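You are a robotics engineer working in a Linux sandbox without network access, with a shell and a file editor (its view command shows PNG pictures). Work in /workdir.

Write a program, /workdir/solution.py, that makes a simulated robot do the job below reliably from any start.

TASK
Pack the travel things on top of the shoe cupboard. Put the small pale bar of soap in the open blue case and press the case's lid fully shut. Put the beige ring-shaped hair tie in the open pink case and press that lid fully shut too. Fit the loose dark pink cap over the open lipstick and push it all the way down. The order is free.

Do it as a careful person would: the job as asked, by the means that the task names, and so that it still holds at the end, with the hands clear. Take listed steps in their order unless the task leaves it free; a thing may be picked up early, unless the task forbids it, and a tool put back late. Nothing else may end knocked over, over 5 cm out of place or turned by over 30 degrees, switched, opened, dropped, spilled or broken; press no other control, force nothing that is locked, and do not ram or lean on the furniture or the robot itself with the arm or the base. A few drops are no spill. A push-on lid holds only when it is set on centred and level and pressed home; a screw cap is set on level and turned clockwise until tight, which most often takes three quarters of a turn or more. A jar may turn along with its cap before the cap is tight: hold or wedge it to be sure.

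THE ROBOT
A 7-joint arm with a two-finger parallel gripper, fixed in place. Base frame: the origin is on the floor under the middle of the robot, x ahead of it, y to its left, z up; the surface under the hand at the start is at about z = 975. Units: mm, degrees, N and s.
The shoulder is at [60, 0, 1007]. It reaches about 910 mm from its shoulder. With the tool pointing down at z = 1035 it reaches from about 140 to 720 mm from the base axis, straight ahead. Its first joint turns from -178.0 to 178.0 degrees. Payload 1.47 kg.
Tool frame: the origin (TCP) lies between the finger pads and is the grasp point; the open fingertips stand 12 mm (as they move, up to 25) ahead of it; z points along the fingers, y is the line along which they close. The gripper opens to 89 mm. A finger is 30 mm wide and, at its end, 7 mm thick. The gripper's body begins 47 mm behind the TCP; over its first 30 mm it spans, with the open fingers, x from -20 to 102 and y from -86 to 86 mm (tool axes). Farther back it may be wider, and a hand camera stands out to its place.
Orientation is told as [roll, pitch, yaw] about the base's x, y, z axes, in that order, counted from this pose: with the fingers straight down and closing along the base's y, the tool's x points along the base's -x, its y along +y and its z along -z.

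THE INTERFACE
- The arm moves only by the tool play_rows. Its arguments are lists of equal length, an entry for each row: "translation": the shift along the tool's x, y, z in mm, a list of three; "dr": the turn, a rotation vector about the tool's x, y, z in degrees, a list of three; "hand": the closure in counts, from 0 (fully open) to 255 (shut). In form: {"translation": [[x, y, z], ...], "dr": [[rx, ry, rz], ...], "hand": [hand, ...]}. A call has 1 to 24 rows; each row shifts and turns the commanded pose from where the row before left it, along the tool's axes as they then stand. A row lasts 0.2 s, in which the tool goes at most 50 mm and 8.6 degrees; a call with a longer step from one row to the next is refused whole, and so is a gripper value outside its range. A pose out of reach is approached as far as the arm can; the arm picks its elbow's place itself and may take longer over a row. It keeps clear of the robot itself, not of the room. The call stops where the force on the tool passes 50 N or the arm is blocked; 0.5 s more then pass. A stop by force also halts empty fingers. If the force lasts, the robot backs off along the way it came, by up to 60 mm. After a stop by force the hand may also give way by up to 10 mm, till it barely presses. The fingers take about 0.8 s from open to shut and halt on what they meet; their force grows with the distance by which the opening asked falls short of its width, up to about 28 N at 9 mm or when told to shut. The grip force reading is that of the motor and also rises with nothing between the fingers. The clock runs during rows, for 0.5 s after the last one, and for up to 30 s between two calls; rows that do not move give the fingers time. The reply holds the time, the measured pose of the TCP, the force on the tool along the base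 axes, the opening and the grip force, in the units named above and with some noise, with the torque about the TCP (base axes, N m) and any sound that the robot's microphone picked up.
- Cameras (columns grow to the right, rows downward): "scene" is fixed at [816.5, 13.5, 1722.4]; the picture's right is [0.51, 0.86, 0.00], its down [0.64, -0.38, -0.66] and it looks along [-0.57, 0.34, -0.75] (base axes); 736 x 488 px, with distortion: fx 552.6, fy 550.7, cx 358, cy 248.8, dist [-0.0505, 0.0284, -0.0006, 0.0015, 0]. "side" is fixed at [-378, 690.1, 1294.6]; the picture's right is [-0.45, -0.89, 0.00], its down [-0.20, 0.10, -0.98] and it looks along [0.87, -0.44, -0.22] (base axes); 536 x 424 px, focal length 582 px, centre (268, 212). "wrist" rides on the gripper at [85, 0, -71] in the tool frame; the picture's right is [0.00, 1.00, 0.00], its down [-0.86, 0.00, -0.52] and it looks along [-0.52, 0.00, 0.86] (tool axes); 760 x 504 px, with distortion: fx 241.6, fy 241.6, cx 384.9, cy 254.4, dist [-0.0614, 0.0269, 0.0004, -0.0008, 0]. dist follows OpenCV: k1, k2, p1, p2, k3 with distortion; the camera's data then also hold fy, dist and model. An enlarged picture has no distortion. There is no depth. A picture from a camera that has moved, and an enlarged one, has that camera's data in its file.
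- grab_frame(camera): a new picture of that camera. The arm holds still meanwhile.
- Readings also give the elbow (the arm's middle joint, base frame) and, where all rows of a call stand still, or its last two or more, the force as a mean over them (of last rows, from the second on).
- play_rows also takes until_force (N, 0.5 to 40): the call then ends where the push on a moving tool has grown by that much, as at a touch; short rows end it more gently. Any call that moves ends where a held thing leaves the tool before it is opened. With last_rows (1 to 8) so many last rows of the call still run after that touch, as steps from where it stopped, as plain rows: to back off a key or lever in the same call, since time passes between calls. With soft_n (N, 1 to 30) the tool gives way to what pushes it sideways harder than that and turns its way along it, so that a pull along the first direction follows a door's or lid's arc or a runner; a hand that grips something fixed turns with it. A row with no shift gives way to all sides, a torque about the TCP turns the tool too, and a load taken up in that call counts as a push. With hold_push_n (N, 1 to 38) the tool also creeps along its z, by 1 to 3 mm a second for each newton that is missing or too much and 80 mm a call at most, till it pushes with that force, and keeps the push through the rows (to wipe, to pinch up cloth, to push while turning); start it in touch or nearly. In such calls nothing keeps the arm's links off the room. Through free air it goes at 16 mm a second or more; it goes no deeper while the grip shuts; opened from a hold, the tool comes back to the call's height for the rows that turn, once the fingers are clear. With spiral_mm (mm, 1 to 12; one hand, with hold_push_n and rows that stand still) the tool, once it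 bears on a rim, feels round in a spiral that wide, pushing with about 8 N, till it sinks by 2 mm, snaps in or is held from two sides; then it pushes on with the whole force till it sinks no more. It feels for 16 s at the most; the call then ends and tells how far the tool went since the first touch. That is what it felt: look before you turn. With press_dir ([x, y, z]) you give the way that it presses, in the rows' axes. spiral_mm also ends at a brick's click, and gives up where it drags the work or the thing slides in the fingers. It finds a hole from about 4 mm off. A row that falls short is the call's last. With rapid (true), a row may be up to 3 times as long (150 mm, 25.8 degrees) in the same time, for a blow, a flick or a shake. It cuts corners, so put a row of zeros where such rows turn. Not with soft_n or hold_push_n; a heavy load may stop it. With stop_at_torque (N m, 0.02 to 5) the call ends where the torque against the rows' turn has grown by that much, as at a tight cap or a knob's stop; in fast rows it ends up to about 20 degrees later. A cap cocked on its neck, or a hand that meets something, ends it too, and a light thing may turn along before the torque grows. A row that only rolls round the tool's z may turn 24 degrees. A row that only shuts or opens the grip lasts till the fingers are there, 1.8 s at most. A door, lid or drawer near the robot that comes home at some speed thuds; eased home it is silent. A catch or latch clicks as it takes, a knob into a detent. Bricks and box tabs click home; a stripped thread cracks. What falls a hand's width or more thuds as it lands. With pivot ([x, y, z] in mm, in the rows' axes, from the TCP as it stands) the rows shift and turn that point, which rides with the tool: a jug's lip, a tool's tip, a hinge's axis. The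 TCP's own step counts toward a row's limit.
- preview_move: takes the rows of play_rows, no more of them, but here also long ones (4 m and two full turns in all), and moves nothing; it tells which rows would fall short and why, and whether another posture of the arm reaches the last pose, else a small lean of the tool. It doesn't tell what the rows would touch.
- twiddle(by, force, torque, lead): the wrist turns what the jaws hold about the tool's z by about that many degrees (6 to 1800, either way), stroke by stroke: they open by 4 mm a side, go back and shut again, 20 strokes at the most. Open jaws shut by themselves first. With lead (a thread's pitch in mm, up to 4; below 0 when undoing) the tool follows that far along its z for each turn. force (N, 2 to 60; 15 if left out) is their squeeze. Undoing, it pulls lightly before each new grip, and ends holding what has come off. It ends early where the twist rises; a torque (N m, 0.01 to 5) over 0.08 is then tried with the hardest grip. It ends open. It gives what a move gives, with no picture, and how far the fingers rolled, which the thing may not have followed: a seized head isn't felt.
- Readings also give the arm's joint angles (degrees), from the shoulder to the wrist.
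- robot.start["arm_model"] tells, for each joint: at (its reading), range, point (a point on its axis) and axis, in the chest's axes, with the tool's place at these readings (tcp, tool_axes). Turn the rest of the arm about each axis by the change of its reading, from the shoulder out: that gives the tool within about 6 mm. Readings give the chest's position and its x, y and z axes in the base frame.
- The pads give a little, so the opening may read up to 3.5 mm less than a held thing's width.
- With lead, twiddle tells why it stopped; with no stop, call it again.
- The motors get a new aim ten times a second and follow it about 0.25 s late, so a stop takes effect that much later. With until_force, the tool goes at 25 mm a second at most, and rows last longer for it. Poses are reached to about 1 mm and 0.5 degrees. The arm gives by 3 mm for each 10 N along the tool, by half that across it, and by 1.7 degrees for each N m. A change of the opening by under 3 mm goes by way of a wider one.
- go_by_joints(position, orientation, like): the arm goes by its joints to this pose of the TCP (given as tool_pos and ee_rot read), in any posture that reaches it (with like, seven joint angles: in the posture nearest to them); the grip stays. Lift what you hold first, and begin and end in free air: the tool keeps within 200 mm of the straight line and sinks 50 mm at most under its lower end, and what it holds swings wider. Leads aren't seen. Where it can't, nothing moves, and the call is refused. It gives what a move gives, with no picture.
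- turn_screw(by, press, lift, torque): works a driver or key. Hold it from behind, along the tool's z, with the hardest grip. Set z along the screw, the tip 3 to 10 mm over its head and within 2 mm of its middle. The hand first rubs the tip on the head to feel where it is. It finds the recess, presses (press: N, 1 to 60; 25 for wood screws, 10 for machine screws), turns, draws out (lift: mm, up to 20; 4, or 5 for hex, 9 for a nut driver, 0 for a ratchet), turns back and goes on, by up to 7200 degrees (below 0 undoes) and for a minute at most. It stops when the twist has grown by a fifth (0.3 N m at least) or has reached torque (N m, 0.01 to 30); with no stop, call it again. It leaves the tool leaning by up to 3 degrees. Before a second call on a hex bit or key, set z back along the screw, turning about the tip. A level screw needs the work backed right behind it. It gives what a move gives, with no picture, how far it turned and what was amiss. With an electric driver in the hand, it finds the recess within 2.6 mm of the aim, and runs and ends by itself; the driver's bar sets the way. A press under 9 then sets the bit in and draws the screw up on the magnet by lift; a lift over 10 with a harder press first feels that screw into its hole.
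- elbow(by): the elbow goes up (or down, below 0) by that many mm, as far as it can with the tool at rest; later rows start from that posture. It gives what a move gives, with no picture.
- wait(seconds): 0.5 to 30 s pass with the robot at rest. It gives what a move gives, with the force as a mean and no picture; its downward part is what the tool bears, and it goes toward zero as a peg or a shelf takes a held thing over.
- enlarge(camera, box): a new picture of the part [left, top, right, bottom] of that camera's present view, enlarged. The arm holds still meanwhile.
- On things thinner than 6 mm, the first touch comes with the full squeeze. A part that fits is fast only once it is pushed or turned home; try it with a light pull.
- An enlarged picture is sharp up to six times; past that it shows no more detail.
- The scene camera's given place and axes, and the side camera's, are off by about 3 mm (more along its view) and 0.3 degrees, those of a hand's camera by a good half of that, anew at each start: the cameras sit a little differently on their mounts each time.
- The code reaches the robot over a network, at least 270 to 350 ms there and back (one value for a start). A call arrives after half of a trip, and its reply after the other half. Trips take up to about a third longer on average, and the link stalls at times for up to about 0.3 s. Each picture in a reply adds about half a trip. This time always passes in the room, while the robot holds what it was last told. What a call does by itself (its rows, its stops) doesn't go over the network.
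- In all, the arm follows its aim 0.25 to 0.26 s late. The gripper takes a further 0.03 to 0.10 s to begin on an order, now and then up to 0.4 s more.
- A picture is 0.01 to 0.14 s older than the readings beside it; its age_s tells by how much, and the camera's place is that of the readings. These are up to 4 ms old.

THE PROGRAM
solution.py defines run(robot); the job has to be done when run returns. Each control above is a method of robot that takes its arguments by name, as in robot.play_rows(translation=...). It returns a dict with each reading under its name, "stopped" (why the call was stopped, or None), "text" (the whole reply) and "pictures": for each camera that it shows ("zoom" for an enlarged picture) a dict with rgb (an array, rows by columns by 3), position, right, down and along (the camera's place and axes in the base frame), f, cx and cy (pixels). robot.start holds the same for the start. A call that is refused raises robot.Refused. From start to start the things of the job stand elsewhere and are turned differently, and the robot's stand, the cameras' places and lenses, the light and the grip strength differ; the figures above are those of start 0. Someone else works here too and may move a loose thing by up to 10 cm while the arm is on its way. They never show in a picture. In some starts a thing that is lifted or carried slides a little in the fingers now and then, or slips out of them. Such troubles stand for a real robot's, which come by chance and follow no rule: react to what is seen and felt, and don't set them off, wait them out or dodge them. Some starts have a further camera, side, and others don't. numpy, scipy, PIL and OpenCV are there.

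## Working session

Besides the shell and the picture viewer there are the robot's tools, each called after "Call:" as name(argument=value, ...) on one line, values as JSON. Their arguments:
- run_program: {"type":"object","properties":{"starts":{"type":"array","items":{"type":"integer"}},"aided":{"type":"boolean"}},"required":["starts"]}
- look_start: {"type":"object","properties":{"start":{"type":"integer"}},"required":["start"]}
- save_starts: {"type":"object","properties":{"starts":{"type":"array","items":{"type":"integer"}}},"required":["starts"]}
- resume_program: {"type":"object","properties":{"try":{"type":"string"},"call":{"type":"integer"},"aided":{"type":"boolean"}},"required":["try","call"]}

Start 0 reads:
time: 0.0
tool_pos: [275.6, 278.2, 1237.6]
ee_rot: [0.0, 0.0, 0.0]
ft_force: [0.4, 0.5, -0.4]
wrist_torque: [0.02, 0.01, 0.02]
finger_gap: 88.7
finger_force: 0.0
joint angles: [51.7, -15.0, 0.4, 86.8, 0.1, 108.2, -127.9]
elbow: [42.1, -18.5, 1303.1]
chest position: [-0.1, 0.0, 1007.2]
chest axes: [[1.0, 0.0002, 0.0], [-0.0002, 1.0, 0.0], [0.0, 0.0, 1.0]]
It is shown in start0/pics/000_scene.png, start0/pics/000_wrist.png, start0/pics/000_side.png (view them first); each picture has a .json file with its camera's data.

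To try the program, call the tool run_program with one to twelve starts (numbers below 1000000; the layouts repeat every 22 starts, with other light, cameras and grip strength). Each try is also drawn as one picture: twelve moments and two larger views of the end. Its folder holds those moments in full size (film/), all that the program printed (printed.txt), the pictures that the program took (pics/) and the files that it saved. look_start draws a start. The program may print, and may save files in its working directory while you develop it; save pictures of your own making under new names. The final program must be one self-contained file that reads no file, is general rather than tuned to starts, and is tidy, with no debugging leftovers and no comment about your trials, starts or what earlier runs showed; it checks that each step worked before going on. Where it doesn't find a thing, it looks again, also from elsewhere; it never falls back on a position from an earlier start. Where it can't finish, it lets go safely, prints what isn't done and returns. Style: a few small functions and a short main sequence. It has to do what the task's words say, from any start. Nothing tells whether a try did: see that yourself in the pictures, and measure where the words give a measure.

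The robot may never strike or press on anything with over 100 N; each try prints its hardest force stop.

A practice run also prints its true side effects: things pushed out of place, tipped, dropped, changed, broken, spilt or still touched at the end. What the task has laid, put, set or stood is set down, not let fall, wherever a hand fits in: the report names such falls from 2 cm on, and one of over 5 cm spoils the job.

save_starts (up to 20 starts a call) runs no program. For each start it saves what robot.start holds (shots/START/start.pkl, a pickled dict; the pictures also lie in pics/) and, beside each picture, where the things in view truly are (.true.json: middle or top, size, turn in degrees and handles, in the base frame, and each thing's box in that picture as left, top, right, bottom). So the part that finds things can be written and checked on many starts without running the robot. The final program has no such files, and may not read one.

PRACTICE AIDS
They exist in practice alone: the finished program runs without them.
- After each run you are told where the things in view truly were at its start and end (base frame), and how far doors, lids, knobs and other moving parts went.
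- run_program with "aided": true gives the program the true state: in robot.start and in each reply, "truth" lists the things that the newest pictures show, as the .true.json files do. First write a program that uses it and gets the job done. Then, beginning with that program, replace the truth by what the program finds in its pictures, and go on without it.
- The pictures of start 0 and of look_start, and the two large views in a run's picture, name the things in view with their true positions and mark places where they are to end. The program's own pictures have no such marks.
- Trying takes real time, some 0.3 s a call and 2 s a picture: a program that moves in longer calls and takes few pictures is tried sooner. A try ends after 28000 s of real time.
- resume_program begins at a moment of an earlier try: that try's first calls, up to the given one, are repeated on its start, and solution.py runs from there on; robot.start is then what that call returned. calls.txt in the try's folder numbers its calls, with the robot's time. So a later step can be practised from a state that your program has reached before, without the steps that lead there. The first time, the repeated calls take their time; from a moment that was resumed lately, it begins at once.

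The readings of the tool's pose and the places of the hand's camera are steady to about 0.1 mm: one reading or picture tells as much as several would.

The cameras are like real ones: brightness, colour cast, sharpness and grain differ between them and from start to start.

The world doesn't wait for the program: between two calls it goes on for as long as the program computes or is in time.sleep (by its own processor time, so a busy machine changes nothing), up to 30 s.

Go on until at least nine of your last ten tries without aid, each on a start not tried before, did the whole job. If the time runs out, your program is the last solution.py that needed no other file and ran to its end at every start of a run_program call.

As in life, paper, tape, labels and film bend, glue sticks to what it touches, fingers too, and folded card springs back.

```bash
cd /workdir; ls -laR . | head -50; for f in start0/pics/*.json; do echo $f; cat $f; echo; done; nproc; python3 -V; free -g
```

```text
.:
total 16
drwxr-xr-x  4 agent agent 4096 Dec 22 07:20 .
drwxr-xr-x 22 root  root  4096 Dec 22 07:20 ..
drwxr-xr-x  2 agent agent 4096 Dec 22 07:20 pics
drwxr-xr-x  3 agent agent 4096 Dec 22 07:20 start0

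./pics:
total 8
drwxr-xr-x 2 agent agent 4096 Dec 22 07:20 .
drwxr-xr-x 4 agent agent 4096 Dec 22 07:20 ..

./start0:
total 12
drwxr-xr-x 3 agent agent 4096 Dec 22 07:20 .
drwxr-xr-x 4 agent agent 4096 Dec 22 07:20 ..
drwxr-xr-x 2 agent agent 4096 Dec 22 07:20 pics

./start0/pics:
total 1184
drwxr-xr-x 2 agent agent   4096 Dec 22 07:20 .
drwxr-xr-x 3 agent agent   4096 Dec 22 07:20 ..
-rw-r--r-- 1 agent agent    272 Jan  1  1970 000_scene.json
-rw-r--r-- 1 agent agent 448770 Jan  1  1970 000_scene.png
-rw-r--r-- 1 agent agent    197 Jan  1  1970 000_side.json
-rw-r--r-- 1 agent agent 265982 Jan  1  1970 000_side.png
-rw-r--r-- 1 agent agent    273 Jan  1  1970 000_wrist.json
-rw-r--r-- 1 agent agent 471567 Jan  1  1970 000_wrist.png
start0/pics/000_scene.json
{"position": [816.5, 13.5, 1722.4], "right": [0.5133, 0.8582, 0.0], "down": [0.6422, -0.3841, -0.6633], "along": [-0.5692, 0.3405, -0.7484], "f": 552.6, "cx": 358.0, "cy": 248.8, "fy": 550.7, "dist": [-0.0505, 0.0284, -0.0006, 0.0015, 0], "model": "radial", "age_s": 0.03}
start0/pics/000_side.json
{"position": [-378.0, 690.1, 1294.6], "right": [-0.4514, -0.8923, 0.0], "down": [-0.196, 0.0992, -0.9756], "along": [0.8705, -0.4404, -0.2197], "f": 582.5, "cx": 268.0, "cy": 212.0, "age_s": 0.046}
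start0/pics/000_wrist.json
{"position": [191.0, 277.7, 1308.0], "right": [0.0011, 1.0, -0.001], "down": [0.8552, -0.0003, 0.5183], "along": [0.5183, -0.0014, -0.8552], "f": 241.6, "cx": 384.9, "cy": 254.4, "fy": 241.6, "dist": [-0.0614, 0.0269, 0.0004, -0.0008, 0], "model": "radial", "age_s": 0.036}
2
Python 3.13.15
               total        used        free      shared  buff/cache   available
Mem:               3           0           3           0           0           3
Swap:              0           0           0
```

View /workdir/start0/pics/000_scene.png

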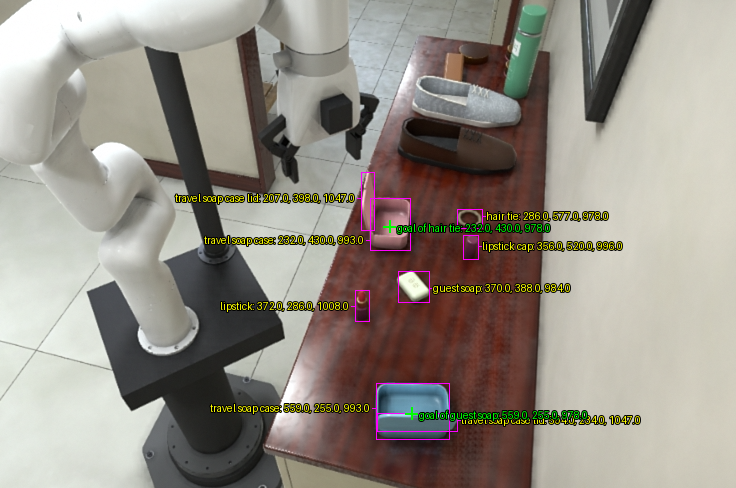

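View /workdir/start0/pics/000_wrist.png

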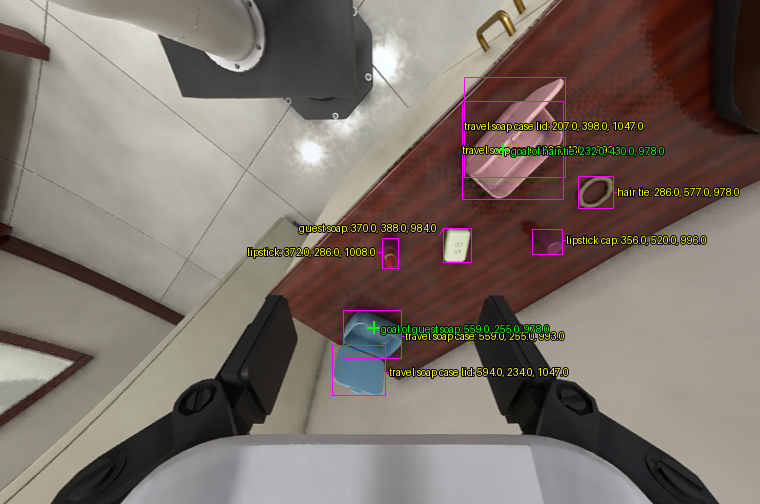

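View /workdir/start0/pics/000_side.png

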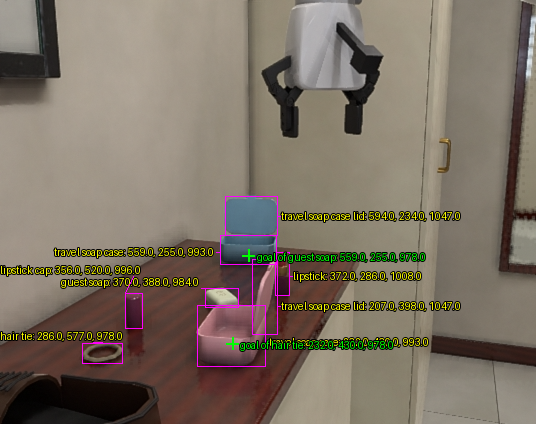

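Call:
save_starts(starts=[0,1,2,3,4,5,6,7,8,9,10,11,12,13,14,15,16,17,18,19])

```text
shots/0: start.pkl, pics/000_scene.true.json, pics/000_wrist.true.json, pics/000_side.true.json
shots/1: start.pkl, pics/000_scene.true.json, pics/000_wrist.true.json, pics/000_side.true.json
shots/2: start.pkl, pics/000_scene.true.json, pics/000_wrist.true.json, pics/000_side.true.json
shots/3: start.pkl, pics/000_scene.true.json, pics/000_wrist.true.json, pics/000_side.true.json
shots/4: start.pkl, pics/000_scene.true.json, pics/000_wrist.true.json, pics/000_side.true.json
shots/5: start.pkl, pics/000_scene.true.json, pics/000_wrist.true.json, pics/000_side.true.json
shots/6: start.pkl, pics/000_scene.true.json, pics/000_wrist.true.json, pics/000_side.true.json
shots/7: start.pkl, pics/000_scene.true.json, pics/000_wrist.true.json, pics/000_side.true.json
shots/8: start.pkl, pics/000_scene.true.json, pics/000_wrist.true.json, pics/000_side.true.json
shots/9: start.pkl, pics/000_scene.true.json, pics/000_wrist.true.json, pics/000_side.true.json
shots/10: start.pkl, pics/000_scene.true.json, pics/000_wrist.true.json, pics/000_side.true.json
shots/11: start.pkl, pics/000_scene.true.json, pics/000_wrist.true.json, pics/000_side.true.json
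shots/12: start.pkl, pics/000_scene.true.json, pics/000_wrist.true.json, pics/000_side.true.json
shots/13: start.pkl, pics/000_scene.true.json, pics/000_wrist.true.json, pics/000_side.true.json
shots/14: start.pkl, pics/000_scene.true.json, pics/000_wrist.true.json, pics/000_side.true.json
shots/15: start.pkl, pics/000_scene.true.json, pics/000_wrist.true.json, pics/000_side.true.json
shots/16: start.pkl, pics/000_scene.true.json, pics/000_wrist.true.json, pics/000_side.true.json
shots/17: start.pkl, pics/000_scene.true.json, pics/000_wrist.true.json, pics/000_side.true.json
shots/18: start.pkl, pics/000_scene.true.json, pics/000_wrist.true.json, pics/000_side.true.json
shots/19: start.pkl, pics/000_scene.true.json, pics/000_wrist.true.json, pics/000_side.true.json
```

```bash
cd /workdir; ls; ls shots/0 shots/0/pics; cat shots/0/pics/000_scene.true.json; echo; python3 -c "
import pickle
d=pickle.load(open('shots/0/start.pkl','rb'))
for k,v in d.items():
    if k=='pictures':
        for c,p in v.items(): print(c,{a:(b if a!='rgb' else b.shape) for a,b in p.items()})
    else: print(k,':',v)
"; pip list 2>/dev/null
```

```text
pics
shots
start0
shots/0:
pics
start.pkl

shots/0/pics:
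000_scene.json
000_scene.png
000_scene.true.json
000_side.json
000_side.png
000_side.true.json
000_wrist.json
000_wrist.png
000_wrist.true.json
{"time_s": 0.0, "things": [{"name": "guest soap", "centre": [370.0, 388.0, 984.0], "size": [53.0, 32.0, 18.0], "yaw": 180.0, "tilt": 0, "foot_top_z": [975.0, 993.0], "box": [398, 271, 429, 302]}, {"name": "travel soap case", "top": [559.0, 255.0, 978.0], "size": [90.0, 58.0], "yaw": -122.0}, {"name": "travel soap case lid", "centre": [594.0, 234.0, 1047.0], "handles": [[599.0, 230.0, 1083.0]], "moves": "turns", "axis": [0.53, 0.85, 0.0], "pivot": [588.0, 237.0, 1013.0], "now": 100.0, "shut_open": [0.0, 140.0], "box": [377, 413, 457, 431]}, {"name": "hair tie", "centre": [286.0, 577.0, 978.0], "size": [51.0, 44.0, 9.0], "yaw": -135.0, "tilt": 0, "foot_top_z": [974.0, 982.0], "box": [457, 209, 482, 228]}, {"name": "travel soap case", "top": [232.0, 430.0, 978.0], "size": [90.0, 58.0], "yaw": 143.0}, {"name": "travel soap case lid", "centre": [207.0, 398.0, 1047.0], "handles": [[203.0, 392.0, 1083.0]], "moves": "turns", "axis": [0.79, -0.61, 0.0], "pivot": [211.0, 403.0, 1013.0], "now": 100.0, "shut_open": [0.0, 140.0], "box": [361, 172, 374, 230]}, {"name": "lipstick", "centre": [372.0, 286.0, 1008.0], "size": [21.0, 21.0, 66.0], "yaw": 68.0, "tilt": 0, "foot_top_z": [975.0, 1041.0], "box": [355, 290, 369, 321]}, {"name": "travel soap case", "centre": [232.0, 430.0, 993.0], "size": [100.0, 68.0, 36.0], "yaw": 143.0, "tilt": 0, "foot_top_z": [975.0, 1011.0], "box": [370, 198, 410, 250]}, {"name": "lipstick cap", "centre": [356.0, 520.0, 996.0], "size": [21.0, 20.0, 42.0], "yaw": -135.0, "tilt": 0, "foot_top_z": [975.0, 1017.0], "box": [463, 235, 478, 259]}, {"name": "travel soap case", "centre": [559.0, 255.0, 993.0], "size": [100.0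, 68.0, 36.0], "yaw": -122.0, "tilt": 0, "foot_top_z": [975.0, 1011.0], "box": [376, 383, 449, 439]}]}
stopped : None
text : time: 0.0
tool_pos: [275.6, 278.2, 1237.6]
ee_rot: [0.0, 0.0, 0.0]
ft_force: [0.4, 0.5, -0.4]
wrist_torque: [0.02, 0.01, 0.02]
finger_gap: 88.7
finger_force: 0.0
joint angles: [51.7, -15.0, 0.4, 86.8, 0.1, 108.2, -127.9]
elbow: [42.1, -18.5, 1303.1]
chest position: [-0.1, 0.0, 1007.2]
chest axes: [[1.0, 0.0002, 0.0], [-0.0002, 1.0, 0.0], [0.0, 0.0, 1.0]]
time : 0.0
tool_pos : [275.6, 278.2, 1237.6]
ee_rot : [0.0, 0.0, 0.0]
ft_force : [0.4, 0.5, -0.4]
wrist_torque : [0.02, 0.01, 0.02]
finger_gap : 88.7
finger_force : 0.0
joint angles : [51.7, -15.0, 0.4, 86.8, 0.1, 108.2, -127.9]
elbow : [42.1, -18.5, 1303.1]
chest position : [-0.1, 0.0, 1007.2]
chest axes : [[1.0, 0.0002, 0.0], [-0.0002, 1.0, 0.0], [0.0, 0.0, 1.0]]
scene {'position': array([ 816.5,   13.5, 1722.4]), 'right': array([0.5133, 0.8582, 0.    ]), 'down': array([ 0.6422, -0.3841, -0.6633]), 'along': array([-0.5692,  0.3405, -0.7484]), 'f': 552.6, 'cx': 358.0, 'cy': 248.8, 'fy': 550.7, 'dist': array([-0.0505,  0.0284, -0.0006,  0.0015,  0.    ]), 'model': 'radial', 'age_s': 0.03, 'rgb': (488, 736, 3)}
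wrist {'position': array([ 191. ,  277.7, 1308. ]), 'right': array([ 0.0011,  1.    , -0.001 ]), 'down': array([ 8.552e-01, -3.000e-04,  5.183e-01]), 'along': array([ 0.5183, -0.0014, -0.8552]), 'f': 241.6, 'cx': 384.9, 'cy': 254.4, 'fy': 241.6, 'dist': array([-0.0614,  0.0269,  0.0004, -0.0008,  0.    ]), 'model': 'radial', 'age_s': 0.036, 'rgb': (504, 760, 3)}
side {'position': array([-378. ,  690.1, 1294.6]), 'right': array([-0.4514, -0.8923,  0.    ]), 'down': array([-0.196 ,  0.0992, -0.9756]), 'along': array([ 0.8705, -0.4404, -0.2197]), 'f': 582.5, 'cx': 268.0, 'cy': 212.0, 'age_s': 0.046, 'rgb': (424, 536, 3)}
arm_model : {'at': [51.72, -15.0, 0.37, 86.78, 0.1, 108.22, -127.9], 'range': [[-175.0, 175.0], [-116.0, 118.0], [-175.0, 175.0], [-3.0, 181.0], [-175.0, 175.0], [-95.0, 178.0], [-175.0, 175.0]], 'point': [[60.0, 0.0, 0.0], [60.0, 0.0, 0.0], [13.0, -59.5, 283.0], [44.2, -19.5, 296.6], [229.0, 218.2, 477.3], [229.0, 218.2, 477.3], [275.7, 278.1, 380.3]], 'axis': [[0.0, 0.0, 1.0], [-0.785, 0.6195, 0.0], [-0.1604, -0.2032, 0.9659], [-0.7888, 0.6146, -0.0017], [0.5834, 0.7496, 0.3127], [-0.7892, 0.6142, 0.0], [0.0001, 0.0, -1.0]], 'slides': [False, False, False, False, False, False, False], 'tcp': [275.7, 278.1, 230.5], 'tool_axes': [[-1.0, -0.0002, -0.0001], [-0.0002, 1.0, 0.0], [0.0001, 0.0, -1.0]]}
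```

Call:
save_starts(starts=[20,21,22,23,24,25,26,27,28,29,30,31,32,33,34,35,36,37,38,39])

```text
shots/20: start.pkl, pics/000_scene.true.json, pics/000_wrist.true.json, pics/000_side.true.json
shots/21: start.pkl, pics/000_scene.true.json, pics/000_wrist.true.json, pics/000_side.true.json
shots/22: start.pkl, pics/000_scene.true.json, pics/000_wrist.true.json, pics/000_side.true.json
shots/23: start.pkl, pics/000_scene.true.json, pics/000_wrist.true.json, pics/000_side.true.json
shots/24: start.pkl, pics/000_scene.true.json, pics/000_wrist.true.json, pics/000_side.true.json
shots/25: start.pkl, pics/000_scene.true.json, pics/000_wrist.true.json, pics/000_side.true.json
shots/26: start.pkl, pics/000_scene.true.json, pics/000_wrist.true.json, pics/000_side.true.json
shots/27: start.pkl, pics/000_scene.true.json, pics/000_wrist.true.json, pics/000_side.true.json
shots/28: start.pkl, pics/000_scene.true.json, pics/000_wrist.true.json, pics/000_side.true.json
shots/29: start.pkl, pics/000_scene.true.json, pics/000_wrist.true.json, pics/000_side.true.json
shots/30: start.pkl, pics/000_scene.true.json, pics/000_wrist.true.json, pics/000_side.true.json
shots/31: start.pkl, pics/000_scene.true.json, pics/000_wrist.true.json, pics/000_side.true.json
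shots/32: start.pkl, pics/000_scene.true.json, pics/000_wrist.true.json, pics/000_side.true.json
shots/33: start.pkl, pics/000_scene.true.json, pics/000_wrist.true.json, pics/000_side.true.json
shots/34: start.pkl, pics/000_scene.true.json, pics/000_wrist.true.json, pics/000_side.true.json
shots/35: start.pkl, pics/000_scene.true.json, pics/000_wrist.true.json, pics/000_side.true.json
shots/36: start.pkl, pics/000_scene.true.json, pics/000_wrist.true.json, pics/000_side.true.json
shots/37: start.pkl, pics/000_scene.true.json, pics/000_wrist.true.json, pics/000_side.true.json
shots/38: start.pkl, pics/000_scene.true.json, pics/000_wrist.true.json, pics/000_side.true.json
shots/39: start.pkl, pics/000_scene.true.json, pics/000_wrist.true.json, pics/000_side.true.json
```

```bash
cd /workdir; python3 -c "
import numpy, scipy, cv2, PIL; print(numpy.__version__, scipy.__version__, cv2.__version__, PIL.__version__)"
mkdir -p dev; cat > dev/mont.py <<'E'
import sys,pickle,cv2,numpy as np
cam=sys.argv[1]; ids=[int(a) for a in sys.argv[3:]]
ims=[]
for s in ids:
    d=pickle.load(open(f'/workdir/shots/{s}/start.pkl','rb'))
    im=d['pictures'][cam]['rgb'][:,:,::-1].copy()
    im=cv2.resize(im,(640,425),interpolation=cv2.INTER_AREA)
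    cv2.putText(im,str(s),(5,25),0,0.9,(0,255,255),2); ims.append(im)
while len(ims)%3: ims.append(ims[0]*0)
cv2.imwrite(sys.argv[2],np.vstack([np.hstack(ims[i:i+3]) for i in range(0,len(ims),3)]))
E
python3 dev/mont.py scene dev/m1.png 1 2 3 4 5 6 7 8 9 10 11 12; python3 dev/mont.py scene dev/m2.png 13 14 15 16 17 18 19 20 21 22 23 24
python3 - <<'E'
import json,pickle,glob
for s in range(24):
    d=pickle.load(open(f'shots/{s}/start.pkl','rb'))
    print('==',s,d['tool_pos'],d['ee_rot'],d['chest position'],d['pictures']['scene']['position'],d['pictures']['scene']['rgb'].shape,d['pictures']['wrist']['f'],d['pictures']['wrist']['rgb'].shape)
    t=json.load(open(f'shots/{s}/pics/000_scene.true.json'))['things']
    for x in sorted(t,key=lambda x:x['name']):
        if 'top' in x: continue
        if 'lid' in x['name']: print('   lid',x['pivot'],x['axis'],x['now'],x['handles'])
        else: print('  ',x['name'],x['centre'],x['size'],x['yaw'],x['tilt'])
E
```

```text
2.3.5 1.16.1 4.12.0 12.3.0
== 0 [275.6, 278.2, 1237.6] [0.0, 0.0, 0.0] [-0.1, 0.0, 1007.2] [ 816.5   13.5 1722.4] (488, 736, 3) 241.6 (504, 760, 3)
   guest soap [370.0, 388.0, 984.0] [53.0, 32.0, 18.0] 180.0 0
   hair tie [286.0, 577.0, 978.0] [51.0, 44.0, 9.0] -135.0 0
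   lipstick [372.0, 286.0, 1008.0] [21.0, 21.0, 66.0] 68.0 0
   lipstick cap [356.0, 520.0, 996.0] [21.0, 20.0, 42.0] -135.0 0
   travel soap case [232.0, 430.0, 993.0] [100.0, 68.0, 36.0] 143.0 0
   travel soap case [559.0, 255.0, 993.0] [100.0, 68.0, 36.0] -122.0 0
   lid [588.0, 237.0, 1013.0] [0.53, 0.85, 0.0] 100.0 [[599.0, 230.0, 1083.0]]
   lid [211.0, 403.0, 1013.0] [0.79, -0.61, 0.0] 100.0 [[203.0, 392.0, 1083.0]]
== 1 [229.6, 223.6, 1300.4] [0.0, 0.0, 0.0] [0.1, -0.1, 1006.9] [ 567.7 -206.4 1751.4] (488, 736, 3) 241.6 (504, 760, 3)
   guest soap [563.0, 333.0, 984.0] [53.0, 32.0, 18.0] 6.0 0
   hair tie [474.0, 320.0, 978.0] [51.0, 44.0, 9.0] -46.0 0
   lipstick [444.0, 273.0, 1008.0] [21.0, 21.0, 66.0] -165.0 0
   travel soap case [318.0, 356.0, 993.0] [100.0, 68.0, 36.0] 39.0 0
   travel soap case [541.0, 163.0, 993.0] [100.0, 68.0, 36.0] 163.0 0
   lid [531.0, 131.0, 1013.0] [0.95, -0.3, 0.0] 100.0 [[527.0, 118.0, 1083.0]]
   lid [297.0, 383.0, 1013.0] [-0.78, -0.62, 0.0] 100.0 [[289.0, 393.0, 1083.0]]
== 2 [127.8, 293.8, 1255.8] [0.0, 0.0, 0.0] [0.1, -0.2, 1007.1] [  24.2  606.2 1720. ] (488, 736, 3) 241.6 (504, 760, 3)
   guest soap [594.0, 184.0, 984.0] [53.0, 32.0, 18.0] -154.0 0
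   hair tie [433.0, 300.0, 978.0] [51.0, 44.0, 9.0] 121.0 0
   leather shoe [188.0, 584.0, 1009.0] [250.0, 99.0, 68.0] 45.0 0
   lipstick [332.0, 315.0, 1008.0] [21.0, 21.0, 66.0] 87.0 0
   lipstick cap [421.0, 436.0, 996.0] [21.0, 20.0, 42.0] -135.0 0
   travel soap case [251.0, 296.0, 993.0] [100.0, 68.0, 36.0] 146.0 0
   lid [508.0, 77.0, 1013.0] [0.83, 0.56, 0.0] 100.0 [[515.0, 66.0, 1083.0]]
   lid [232.0, 268.0, 1013.0] [0.83, -0.56, 0.0] 100.0 [[224.0, 257.0, 1083.0]]
== 3 [201.8, 248.8, 1311.5] [0.0, 0.0, 0.0] [-0.1, -0.0, 1006.9] [-210.7  389.1 1549.5] (488, 736, 3) 241.6 (504, 760, 3)
   guest soap [503.0, 448.0, 984.0] [53.0, 32.0, 18.0] 72.0 0
   hair tie [276.0, 429.0, 978.0] [51.0, 44.0, 9.0] -53.0 0
   lipstick [310.0, 354.0, 1008.0] [21.0, 21.0, 66.0] -118.0 0
   travel soap case [440.0, 343.0, 993.0] [100.0, 68.0, 36.0] 90.0 0
   lid [547.0, 148.0, 1013.0] [0.79, 0.61, 0.0] 100.0 [[555.0, 138.0, 1083.0]]
   lid [406.0, 343.0, 1013.0] [-0.01, -1.0, 0.0] 100.0 [[393.0, 343.0, 1083.0]]
== 4 [105.6, 355.3, 1196.9] [0.0, 0.0, 0.0] [-0.0, 0.1, 1007.0] [ -25.7  724.5 1614.1] (488, 736, 3) 241.6 (504, 760, 3)
   canvas shoe [119.0, 743.0, 1009.0] [250.0, 99.0, 68.0] 45.0 0
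   guest soap [680.0, 156.0, 984.0] [53.0, 32.0, 18.0] -80.0 0
   hair tie [526.0, 511.0, 978.0] [51.0, 44.0, 9.0] -177.0 0
   leather shoe [239.0, 623.0, 1009.0] [250.0, 99.0, 68.0] 45.0 0
   lipstick [468.0, 293.0, 1008.0] [21.0, 21.0, 66.0] -91.0 0
   lipstick cap [473.0, 475.0, 996.0] [21.0, 20.0, 42.0] -135.0 0
   travel soap case [396.0, 354.0, 993.0] [100.0, 68.0, 36.0] 132.0 0
   lid [462.0, 239.0, 1013.0] [-0.8, -0.6, 0.0] 100.0 [[454.0, 249.0, 1083.0]]
   lid [370.0, 331.0, 1013.0] [0.66, -0.75, 0.0] 100.0 [[361.0, 322.0, 1083.0]]
== 5 [139.9, 288.3, 1277.7] [0.0, 0.0, 0.0] [-0.1, -0.0, 1007.1] [  58.8  805.2 1659.8] (488, 736, 3) 241.6 (504, 760, 3)
   guest soap [532.0, 422.0, 984.0] [53.0, 32.0, 18.0] -160.0 0
   hair tie [394.0, 499.0, 978.0] [51.0, 44.0, 9.0] 162.0 0
   lipstick [548.0, 278.0, 1008.0] [21.0, 21.0, 66.0] 150.0 0
   travel soap case [254.0, 446.0, 993.0] [100.0, 68.0, 36.0] 83.0 0
   travel soap case [357.0, 257.0, 993.0] [100.0, 68.0, 36.0] -1.0 0
   lid [358.0, 291.0, 1013.0] [-1.0, 0.01, 0.0] 100.0 [[358.0, 304.0, 1083.0]]
   lid [220.0, 451.0, 1013.0] [-0.13, -0.99, 0.0] 100.0 [[207.0, 452.0, 1083.0]]
== 6 [343.0, 188.8, 1261.9] [0.0, 0.0, 0.0] [0.1, 0.2, 1007.0] [ -97.7  869.8 1954.6] (488, 736, 3) 241.6 (504, 760, 3)
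   guest soap [567.0, 110.0, 984.0] [53.0, 32.0, 18.0] -14.0 0
   hair tie [385.0, 489.0, 978.0] [51.0, 44.0, 9.0] -128.0 0
   lipstick [530.0, 314.0, 1008.0] [21.0, 21.0, 66.0] -70.0 0
   lipstick cap [471.0, 414.0, 996.0] [21.0, 20.0, 42.0] -135.0 0
   travel soap case [464.0, 256.0, 993.0] [100.0, 68.0, 36.0] 104.0 0
   travel soap case [338.0, 358.0, 993.0] [100.0, 68.0, 36.0] -116.0 0
   lid [431.0, 247.0, 1013.0] [0.25, -0.97, 0.0] 100.0 [[418.0, 244.0, 1083.0]]
   lid [369.0, 343.0, 1013.0] [0.44, 0.9, 0.0] 100.0 [[380.0, 337.0, 1083.0]]
== 7 [98.3, 305.1, 1261.1] [0.0, 0.0, 0.0] [-0.0, -0.2, 1006.9] [  -3.   789.9 1570.2] (488, 736, 3) 241.6 (504, 760, 3)
   guest soap [383.0, 313.0, 984.0] [53.0, 32.0, 18.0] -119.0 0
   hair tie [422.0, 490.0, 978.0] [51.0, 44.0, 9.0] -144.0 0
   leather shoe [166.0, 562.0, 1009.0] [250.0, 99.0, 68.0] 45.0 0
   lipstick [571.0, 396.0, 1008.0] [21.0, 21.0, 66.0] -61.0 0
   lipstick cap [400.0, 414.0, 996.0] [21.0, 20.0, 42.0] -135.0 0
   travel soap case [265.0, 339.0, 993.0] [100.0, 68.0, 36.0] 159.0 0
   lid [530.0, 171.0, 1013.0] [-0.99, 0.16, 0.0] 100.0 [[532.0, 184.0, 1083.0]]
   lid [253.0, 307.0, 1013.0] [0.93, -0.36, 0.0] 100.0 [[248.0, 295.0, 1083.0]]
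== 8 [353.1, 83.8, 1227.8] [0.0, 0.0, 0.0] [-0.1, -0.1, 1007.1] [   4.5  472.7 1760.3] (488, 736, 3) 241.6 (504, 760, 3)
   guest soap [588.0, 260.0, 984.0] [53.0, 32.0, 18.0] -83.0 0
   hair tie [465.0, 461.0, 978.0] [51.0, 44.0, 9.0] -27.0 0
   lipstick [372.0, 315.0, 1008.0] [21.0, 21.0, 66.0] 91.0 0
   lipstick cap [556.0, 321.0, 996.0] [21.0, 20.0, 42.0] -135.0 0
   travel soap case [530.0, 127.0, 993.0] [100.0, 68.0, 36.0] 2.0 0
   travel soap case [460.0, 293.0, 993.0] [100.0, 68.0, 36.0] -124.0 0
   lid [529.0, 161.0, 1013.0] [-1.0, -0.03, 0.0] 100.0 [[529.0, 175.0, 1083.0]]
   lid [488.0, 274.0, 1013.0] [0.56, 0.83, 0.0] 100.0 [[499.0, 267.0, 1083.0]]
== 9 [240.8, 319.0, 1288.4] [0.0, 0.0, 0.0] [-0.2, -0.1, 1007.0] [-413.5  735.1 1880.2] (488, 736, 3) 241.6 (504, 760, 3)
   guest soap [358.0, 237.0, 984.0] [53.0, 32.0, 18.0] -120.0 0
   hair tie [390.0, 525.0, 978.0] [51.0, 44.0, 9.0] -142.0 0
   leather shoe [175.0, 617.0, 1009.0] [250.0, 99.0, 68.0] 45.0 0
   lipstick [397.0, 392.0, 1008.0] [21.0, 21.0, 66.0] 142.0 0
   lipstick cap [409.0, 468.0, 996.0] [21.0, 20.0, 42.0] -135.0 0
   travel soap case [244.0, 398.0, 993.0] [100.0, 68.0, 36.0] 11.0 0
   travel soap case [456.0, 175.0, 993.0] [100.0, 68.0, 36.0] 120.0 0
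   lid [427.0, 158.0, 1013.0] [0.5, -0.87, 0.0] 100.0 [[415.0, 151.0, 1083.0]]
   lid [238.0, 432.0, 1013.0] [-0.98, -0.19, 0.0] 100.0 [[235.0, 445.0, 1083.0]]
== 10 [281.5, 153.2, 1307.7] [0.0, 0.0, 0.0] [-0.0, 0.0, 1006.8] [ 530.9 -274.  1649. ] (488, 736, 3) 241.6 (504, 760, 3)
   guest soap [597.0, 307.0, 984.0] [53.0, 32.0, 18.0] -47.0 0
   hair tie [436.0, 552.0, 978.0] [51.0, 44.0, 9.0] -30.0 0
   lipstick [584.0, 454.0, 1008.0] [21.0, 21.0, 66.0] 116.0 0
   travel soap case [487.0, 203.0, 993.0] [100.0, 68.0, 36.0] 25.0 0
   lid [473.0, 234.0, 1013.0] [-0.9, -0.43, 0.0] 100.0 [[467.0, 246.0, 1083.0]]
   lid [272.0, 468.0, 1013.0] [0.18, 0.98, 0.0] 100.0 [[285.0, 466.0, 1083.0]]
== 11 [345.9, 183.3, 1255.0] [0.0, 0.0, 0.0] [-0.1, -0.0, 1006.9] [-291.3  420.4 1672.6] (488, 736, 3) 241.6 (504, 760, 3)
   guest soap [345.0, 236.0, 984.0] [53.0, 32.0, 18.0] -120.0 0
   hair tie [361.0, 550.0, 978.0] [51.0, 44.0, 9.0] 172.0 0
   lipstick [369.0, 365.0, 1008.0] [21.0, 21.0, 66.0] 10.0 0
   lipstick cap [366.0, 451.0, 996.0] [21.0, 20.0, 42.0] -135.0 0
   travel soap case [460.0, 156.0, 993.0] [100.0, 68.0, 36.0] 35.0 0
   travel soap case [240.0, 385.0, 993.0] [100.0, 68.0, 36.0] -57.0 0
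   lid [441.0, 184.0, 1013.0] [-0.82, -0.58, 0.0] 100.0 [[433.0, 195.0, 1083.0]]
   lid [269.0, 403.0, 1013.0] [-0.54, 0.84, 0.0] 100.0 [[280.0, 410.0, 1083.0]]
== 12 [288.6, 139.2, 1274.5] [0.0, 0.0, 0.0] [-0.1, 0.1, 1007.0] [  28.8  733.9 1641.9] (488, 736, 3) 241.6 (504, 760, 3)
   guest soap [711.0, 284.0, 984.0] [53.0, 32.0, 18.0] 96.0 0
   hair tie [428.0, 508.0, 978.0] [51.0, 44.0, 9.0] -2.0 0
   lipstick [493.0, 437.0, 1008.0] [21.0, 21.0, 66.0] 43.0 0
   travel soap case [389.0, 320.0, 993.0] [100.0, 68.0, 36.0] -10.0 0
   travel soap case [535.0, 192.0, 993.0] [100.0, 68.0, 36.0] -171.0 0
   lid [540.0, 159.0, 1013.0] [0.99, 0.16, 0.0] 100.0 [[542.0, 146.0, 1083.0]]
   lid [395.0, 353.0, 1013.0] [-0.98, 0.18, 0.0] 100.0 [[397.0, 366.0, 1083.0]]
== 13 [88.5, 307.9, 1268.0] [0.0, 0.0, 0.0] [0.1, 0.1, 1007.0] [ 252.3 -318.  1570.5] (488, 736, 3) 241.6 (504, 760, 3)
   guest soap [618.0, 340.0, 984.0] [53.0, 32.0, 18.0] 93.0 0
   hair tie [497.0, 448.0, 978.0] [51.0, 44.0, 9.0] -165.0 0
   leather shoe [177.0, 615.0, 1009.0] [250.0, 99.0, 68.0] 45.0 0
   lipstick [361.0, 460.0, 1008.0] [21.0, 21.0, 66.0] 63.0 0
   lipstick cap [410.0, 467.0, 996.0] [21.0, 20.0, 42.0] -135.0 0
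   travel soap case [401.0, 309.0, 993.0] [100.0, 68.0, 36.0] -153.0 0
   lid [508.0, 205.0, 1013.0] [1.0, 0.0, 0.0] 100.0 [[508.0, 192.0, 1083.0]]
   lid [416.0, 279.0, 1013.0] [0.89, 0.45, 0.0] 100.0 [[422.0, 267.0, 1083.0]]
== 14 [315.9, 52.7, 1312.8] [0.0, 0.0, 0.0] [-0.0, -0.2, 1007.0] [-164.1  592.7 1638.8] (488, 736, 3) 241.6 (504, 760, 3)
   guest soap [644.0, 240.0, 984.0] [53.0, 32.0, 18.0] -82.0 0
   hair tie [406.0, 510.0, 978.0] [51.0, 44.0, 9.0] -29.0 0
   lipstick [465.0, 357.0, 1008.0] [21.0, 21.0, 66.0] 107.0 0
   travel soap case [442.0, 253.0, 993.0] [100.0, 68.0, 36.0] 6.0 0
   travel soap case [293.0, 353.0, 993.0] [100.0, 68.0, 36.0] -57.0 0
   lid [438.0, 286.0, 1013.0] [-0.99, -0.1, 0.0] 100.0 [[437.0, 300.0, 1083.0]]
   lid [322.0, 371.0, 1013.0] [-0.54, 0.84, 0.0] 100.0 [[333.0, 379.0, 1083.0]]
== 15 [359.3, 291.3, 1217.9] [0.0, 0.0, 0.0] [-0.0, -0.0, 1007.0] [ 741.5  -82.8 1656.9] (488, 736, 3) 241.6 (504, 760, 3)
   guest soap [602.0, 324.0, 984.0] [53.0, 32.0, 18.0] 2.0 0
   hair tie [550.0, 437.0, 978.0] [51.0, 44.0, 9.0] -5.0 0
   leather shoe [194.0, 591.0, 1009.0] [250.0, 99.0, 68.0] 45.0 0
   lipstick [279.0, 455.0, 1008.0] [21.0, 21.0, 66.0] -178.0 0
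   lipstick cap [428.0, 442.0, 996.0] [21.0, 20.0, 42.0] -135.0 0
   travel soap case [368.0, 339.0, 993.0] [100.0, 68.0, 36.0] -177.0 0
   travel soap case [463.0, 262.0, 993.0] [100.0, 68.0, 36.0] -128.0 0
   lid [490.0, 241.0, 1013.0] [0.62, 0.78, 0.0] 100.0 [[500.0, 233.0, 1083.0]]
   lid [370.0, 306.0, 1013.0] [1.0, 0.06, 0.0] 100.0 [[370.0, 292.0, 1083.0]]
== 16 [258.3, 383.8, 1242.8] [0.1, 0.1, 0.0] [0.0, 0.1, 1007.0] [ 536.2 -347.7 1698.8] (488, 736, 3) 241.6 (504, 760, 3)
   guest soap [393.0, 399.0, 984.0] [53.0, 32.0, 18.0] 141.0 0
   hair tie [317.0, 494.0, 978.0] [51.0, 44.0, 9.0] -76.0 0
   leather shoe [194.0, 598.0, 1009.0] [250.0, 99.0, 68.0] 45.0 0
   lipstick [477.0, 403.0, 1008.0] [21.0, 21.0, 66.0] 87.0 0
   lipstick cap [428.0, 449.0, 996.0] [21.0, 20.0, 42.0] -135.0 0
   travel soap case [262.0, 378.0, 993.0] [100.0, 68.0, 36.0] 146.0 0
   travel soap case [481.0, 125.0, 993.0] [100.0, 68.0, 36.0] 159.0 0
   lid [469.0, 93.0, 1013.0] [0.93, -0.36, 0.0] 100.0 [[464.0, 80.0, 1083.0]]
   lid [243.0, 350.0, 1013.0] [0.83, -0.56, 0.0] 100.0 [[236.0, 339.0, 1083.0]]
== 17 [373.5, 24.9, 1243.5] [0.0, 0.0, 0.0] [0.1, -0.1, 1006.8] [ -56.8  522.8 1675.4] (488, 736, 3) 241.6 (504, 760, 3)
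   guest soap [554.0, 367.0, 984.0] [53.0, 32.0, 18.0] 121.0 0
   hair tie [314.0, 424.0, 978.0] [51.0, 44.0, 9.0] 78.0 0
   lipstick [423.0, 167.0, 1008.0] [21.0, 21.0, 66.0] 132.0 0
   travel soap case [592.0, 219.0, 993.0] [100.0, 68.0, 36.0] -108.0 0
   travel soap case [357.0, 333.0, 993.0] [100.0, 68.0, 36.0] -143.0 0
   lid [624.0, 208.0, 1013.0] [0.31, 0.95, 0.0] 100.0 [[637.0, 204.0, 1083.0]]
   lid [378.0, 306.0, 1013.0] [0.8, 0.6, 0.0] 100.0 [[386.0, 295.0, 1083.0]]
== 18 [388.0, 52.7, 1253.7] [0.0, 0.0, 0.0] [0.1, -0.1, 1006.9] [ 673.8 -313.7 1585.4] (488, 736, 3) 241.6 (504, 760, 3)
   guest soap [493.0, 118.0, 984.0] [53.0, 32.0, 18.0] 138.0 0
   hair tie [344.0, 446.0, 978.0] [51.0, 44.0, 9.0] 95.0 0
   lipstick [413.0, 515.0, 1008.0] [21.0, 21.0, 66.0] 179.0 0
   travel soap case [448.0, 257.0, 993.0] [100.0, 68.0, 36.0] 140.0 0
   travel soap case [601.0, 286.0, 993.0] [100.0, 68.0, 36.0] 62.0 0
   lid [571.0, 302.0, 1013.0] [-0.47, -0.88, 0.0] 100.0 [[559.0, 308.0, 1083.0]]
   lid [426.0, 231.0, 1013.0] [0.77, -0.64, 0.0] 100.0 [[417.0, 221.0, 1083.0]]
== 19 [302.3, -106.1, 1293.6] [0.0, 0.0, 0.0] [-0.0, -0.1, 1007.0] [-163.7  462.6 1560.5] (488, 736, 3) 241.6 (504, 760, 3)
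   guest soap [479.0, 279.0, 984.0] [53.0, 32.0, 18.0] -104.0 0
   hair tie [501.0, 195.0, 978.0] [51.0, 44.0, 9.0] 93.0 0
   lipstick [431.0, 409.0, 1008.0] [21.0, 21.0, 66.0] 72.0 0
   travel soap case [419.0, 144.0, 993.0] [100.0, 68.0, 36.0] 119.0 0
   lid [547.0, 102.0, 1013.0] [0.66, -0.75, 0.0] 100.0 [[537.0, 93.0, 1083.0]]
   lid [390.0, 127.0, 1013.0] [0.49, -0.87, 0.0] 100.0 [[378.0, 120.0, 1083.0]]
== 20 [267.0, 286.4, 1235.4] [0.0, 0.0, 0.0] [0.2, -0.1, 1007.1] [ 737.8  -66.5 1664.2] (488, 736, 3) 241.6 (504, 760, 3)
   guest soap [489.0, 314.0, 984.0] [53.0, 32.0, 18.0] 125.0 0
   hair tie [382.0, 543.0, 978.0] [51.0, 44.0, 9.0] -68.0 0
   leather shoe [197.0, 595.0, 1009.0] [250.0, 99.0, 68.0] 45.0 0
   lipstick [409.0, 215.0, 1008.0] [21.0, 21.0, 66.0] -160.0 0
   lipstick cap [431.0, 446.0, 996.0] [21.0, 20.0, 42.0] -135.0 0
   travel soap case [339.0, 267.0, 993.0] [100.0, 68.0, 36.0] 46.0 0
   travel soap case [286.0, 467.0, 993.0] [100.0, 68.0, 36.0] -77.0 0
   lid [315.0, 291.0, 1013.0] [-0.69, -0.72, 0.0] 100.0 [[305.0, 300.0, 1083.0]]
   lid [319.0, 475.0, 1013.0] [-0.23, 0.97, 0.0] 100.0 [[332.0, 478.0, 1083.0]]
== 21 [393.5, 243.7, 1197.2] [0.0, 0.0, 0.0] [-0.0, -0.0, 1007.0] [ 725.3 -496.  2002. ] (488, 736, 3) 241.6 (504, 760, 3)
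   canvas shoe [202.0, 590.0, 1009.0] [250.0, 99.0, 68.0] 45.0 0
   guest soap [642.0, 144.0, 984.0] [53.0, 32.0, 18.0] 136.0 0
   hair tie [662.0, 226.0, 978.0] [51.0, 44.0, 9.0] -174.0 0
   leather shoe [322.0, 470.0, 1009.0] [250.0, 99.0, 68.0] 45.0 0
   lipstick [445.0, 430.0, 1008.0] [21.0, 21.0, 66.0] -87.0 0
   lipstick cap [556.0, 321.0, 996.0] [21.0, 20.0, 42.0] -135.0 0
   travel soap case [370.0, 256.0, 993.0] [100.0, 68.0, 36.0] -177.0 0
   travel soap case [577.0, 62.0, 993.0] [100.0, 68.0, 36.0] 177.0 0
   lid [575.0, 28.0, 1013.0] [1.0, -0.05, 0.0] 100.0 [[575.0, 15.0, 1083.0]]
   lid [372.0, 222.0, 1013.0] [1.0, 0.05, 0.0] 100.0 [[373.0, 209.0, 1083.0]]
== 22 [315.5, 57.1, 1280.0] [0.0, 0.0, 0.0] [-0.1, -0.0, 1007.2] [ 678.5 -298.1 1572.4] (488, 736, 3) 241.6 (504, 760, 3)
   guest soap [370.0, 388.0, 984.0] [53.0, 32.0, 18.0] 180.0 0
   hair tie [286.0, 577.0, 978.0] [51.0, 44.0, 9.0] -135.0 0
   lipstick [372.0, 286.0, 1008.0] [21.0, 21.0, 66.0] 68.0 0
   travel soap case [559.0, 255.0, 993.0] [100.0, 68.0, 36.0] -122.0 0
   lid [588.0, 237.0, 1013.0] [0.53, 0.85, 0.0] 100.0 [[599.0, 230.0, 1083.0]]
   lid [211.0, 403.0, 1013.0] [0.79, -0.61, 0.0] 100.0 [[203.0, 392.0, 1083.0]]
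== 23 [388.9, 8.0, 1197.0] [0.0, 0.0, 0.0] [0.0, 0.1, 1007.1] [ 564.2 -207.5 1751.7] (488, 736, 3) 241.6 (504, 760, 3)
   guest soap [563.0, 333.0, 984.0] [53.0, 32.0, 18.0] 6.0 0
   hair tie [474.0, 320.0, 978.0] [51.0, 44.0, 9.0] -46.0 0
   lipstick [444.0, 273.0, 1008.0] [21.0, 21.0, 66.0] -165.0 0
   travel soap case [541.0, 163.0, 993.0] [100.0, 68.0, 36.0] 163.0 0
   travel soap case [318.0, 356.0, 993.0] [100.0, 68.0, 36.0] 39.0 0
   lid [531.0, 131.0, 1013.0] [0.95, -0.3, 0.0] 100.0 [[527.0, 118.0, 1083.0]]
   lid [297.0, 383.0, 1013.0] [-0.78, -0.62, 0.0] 100.0 [[289.0, 393.0, 1083.0]]
```

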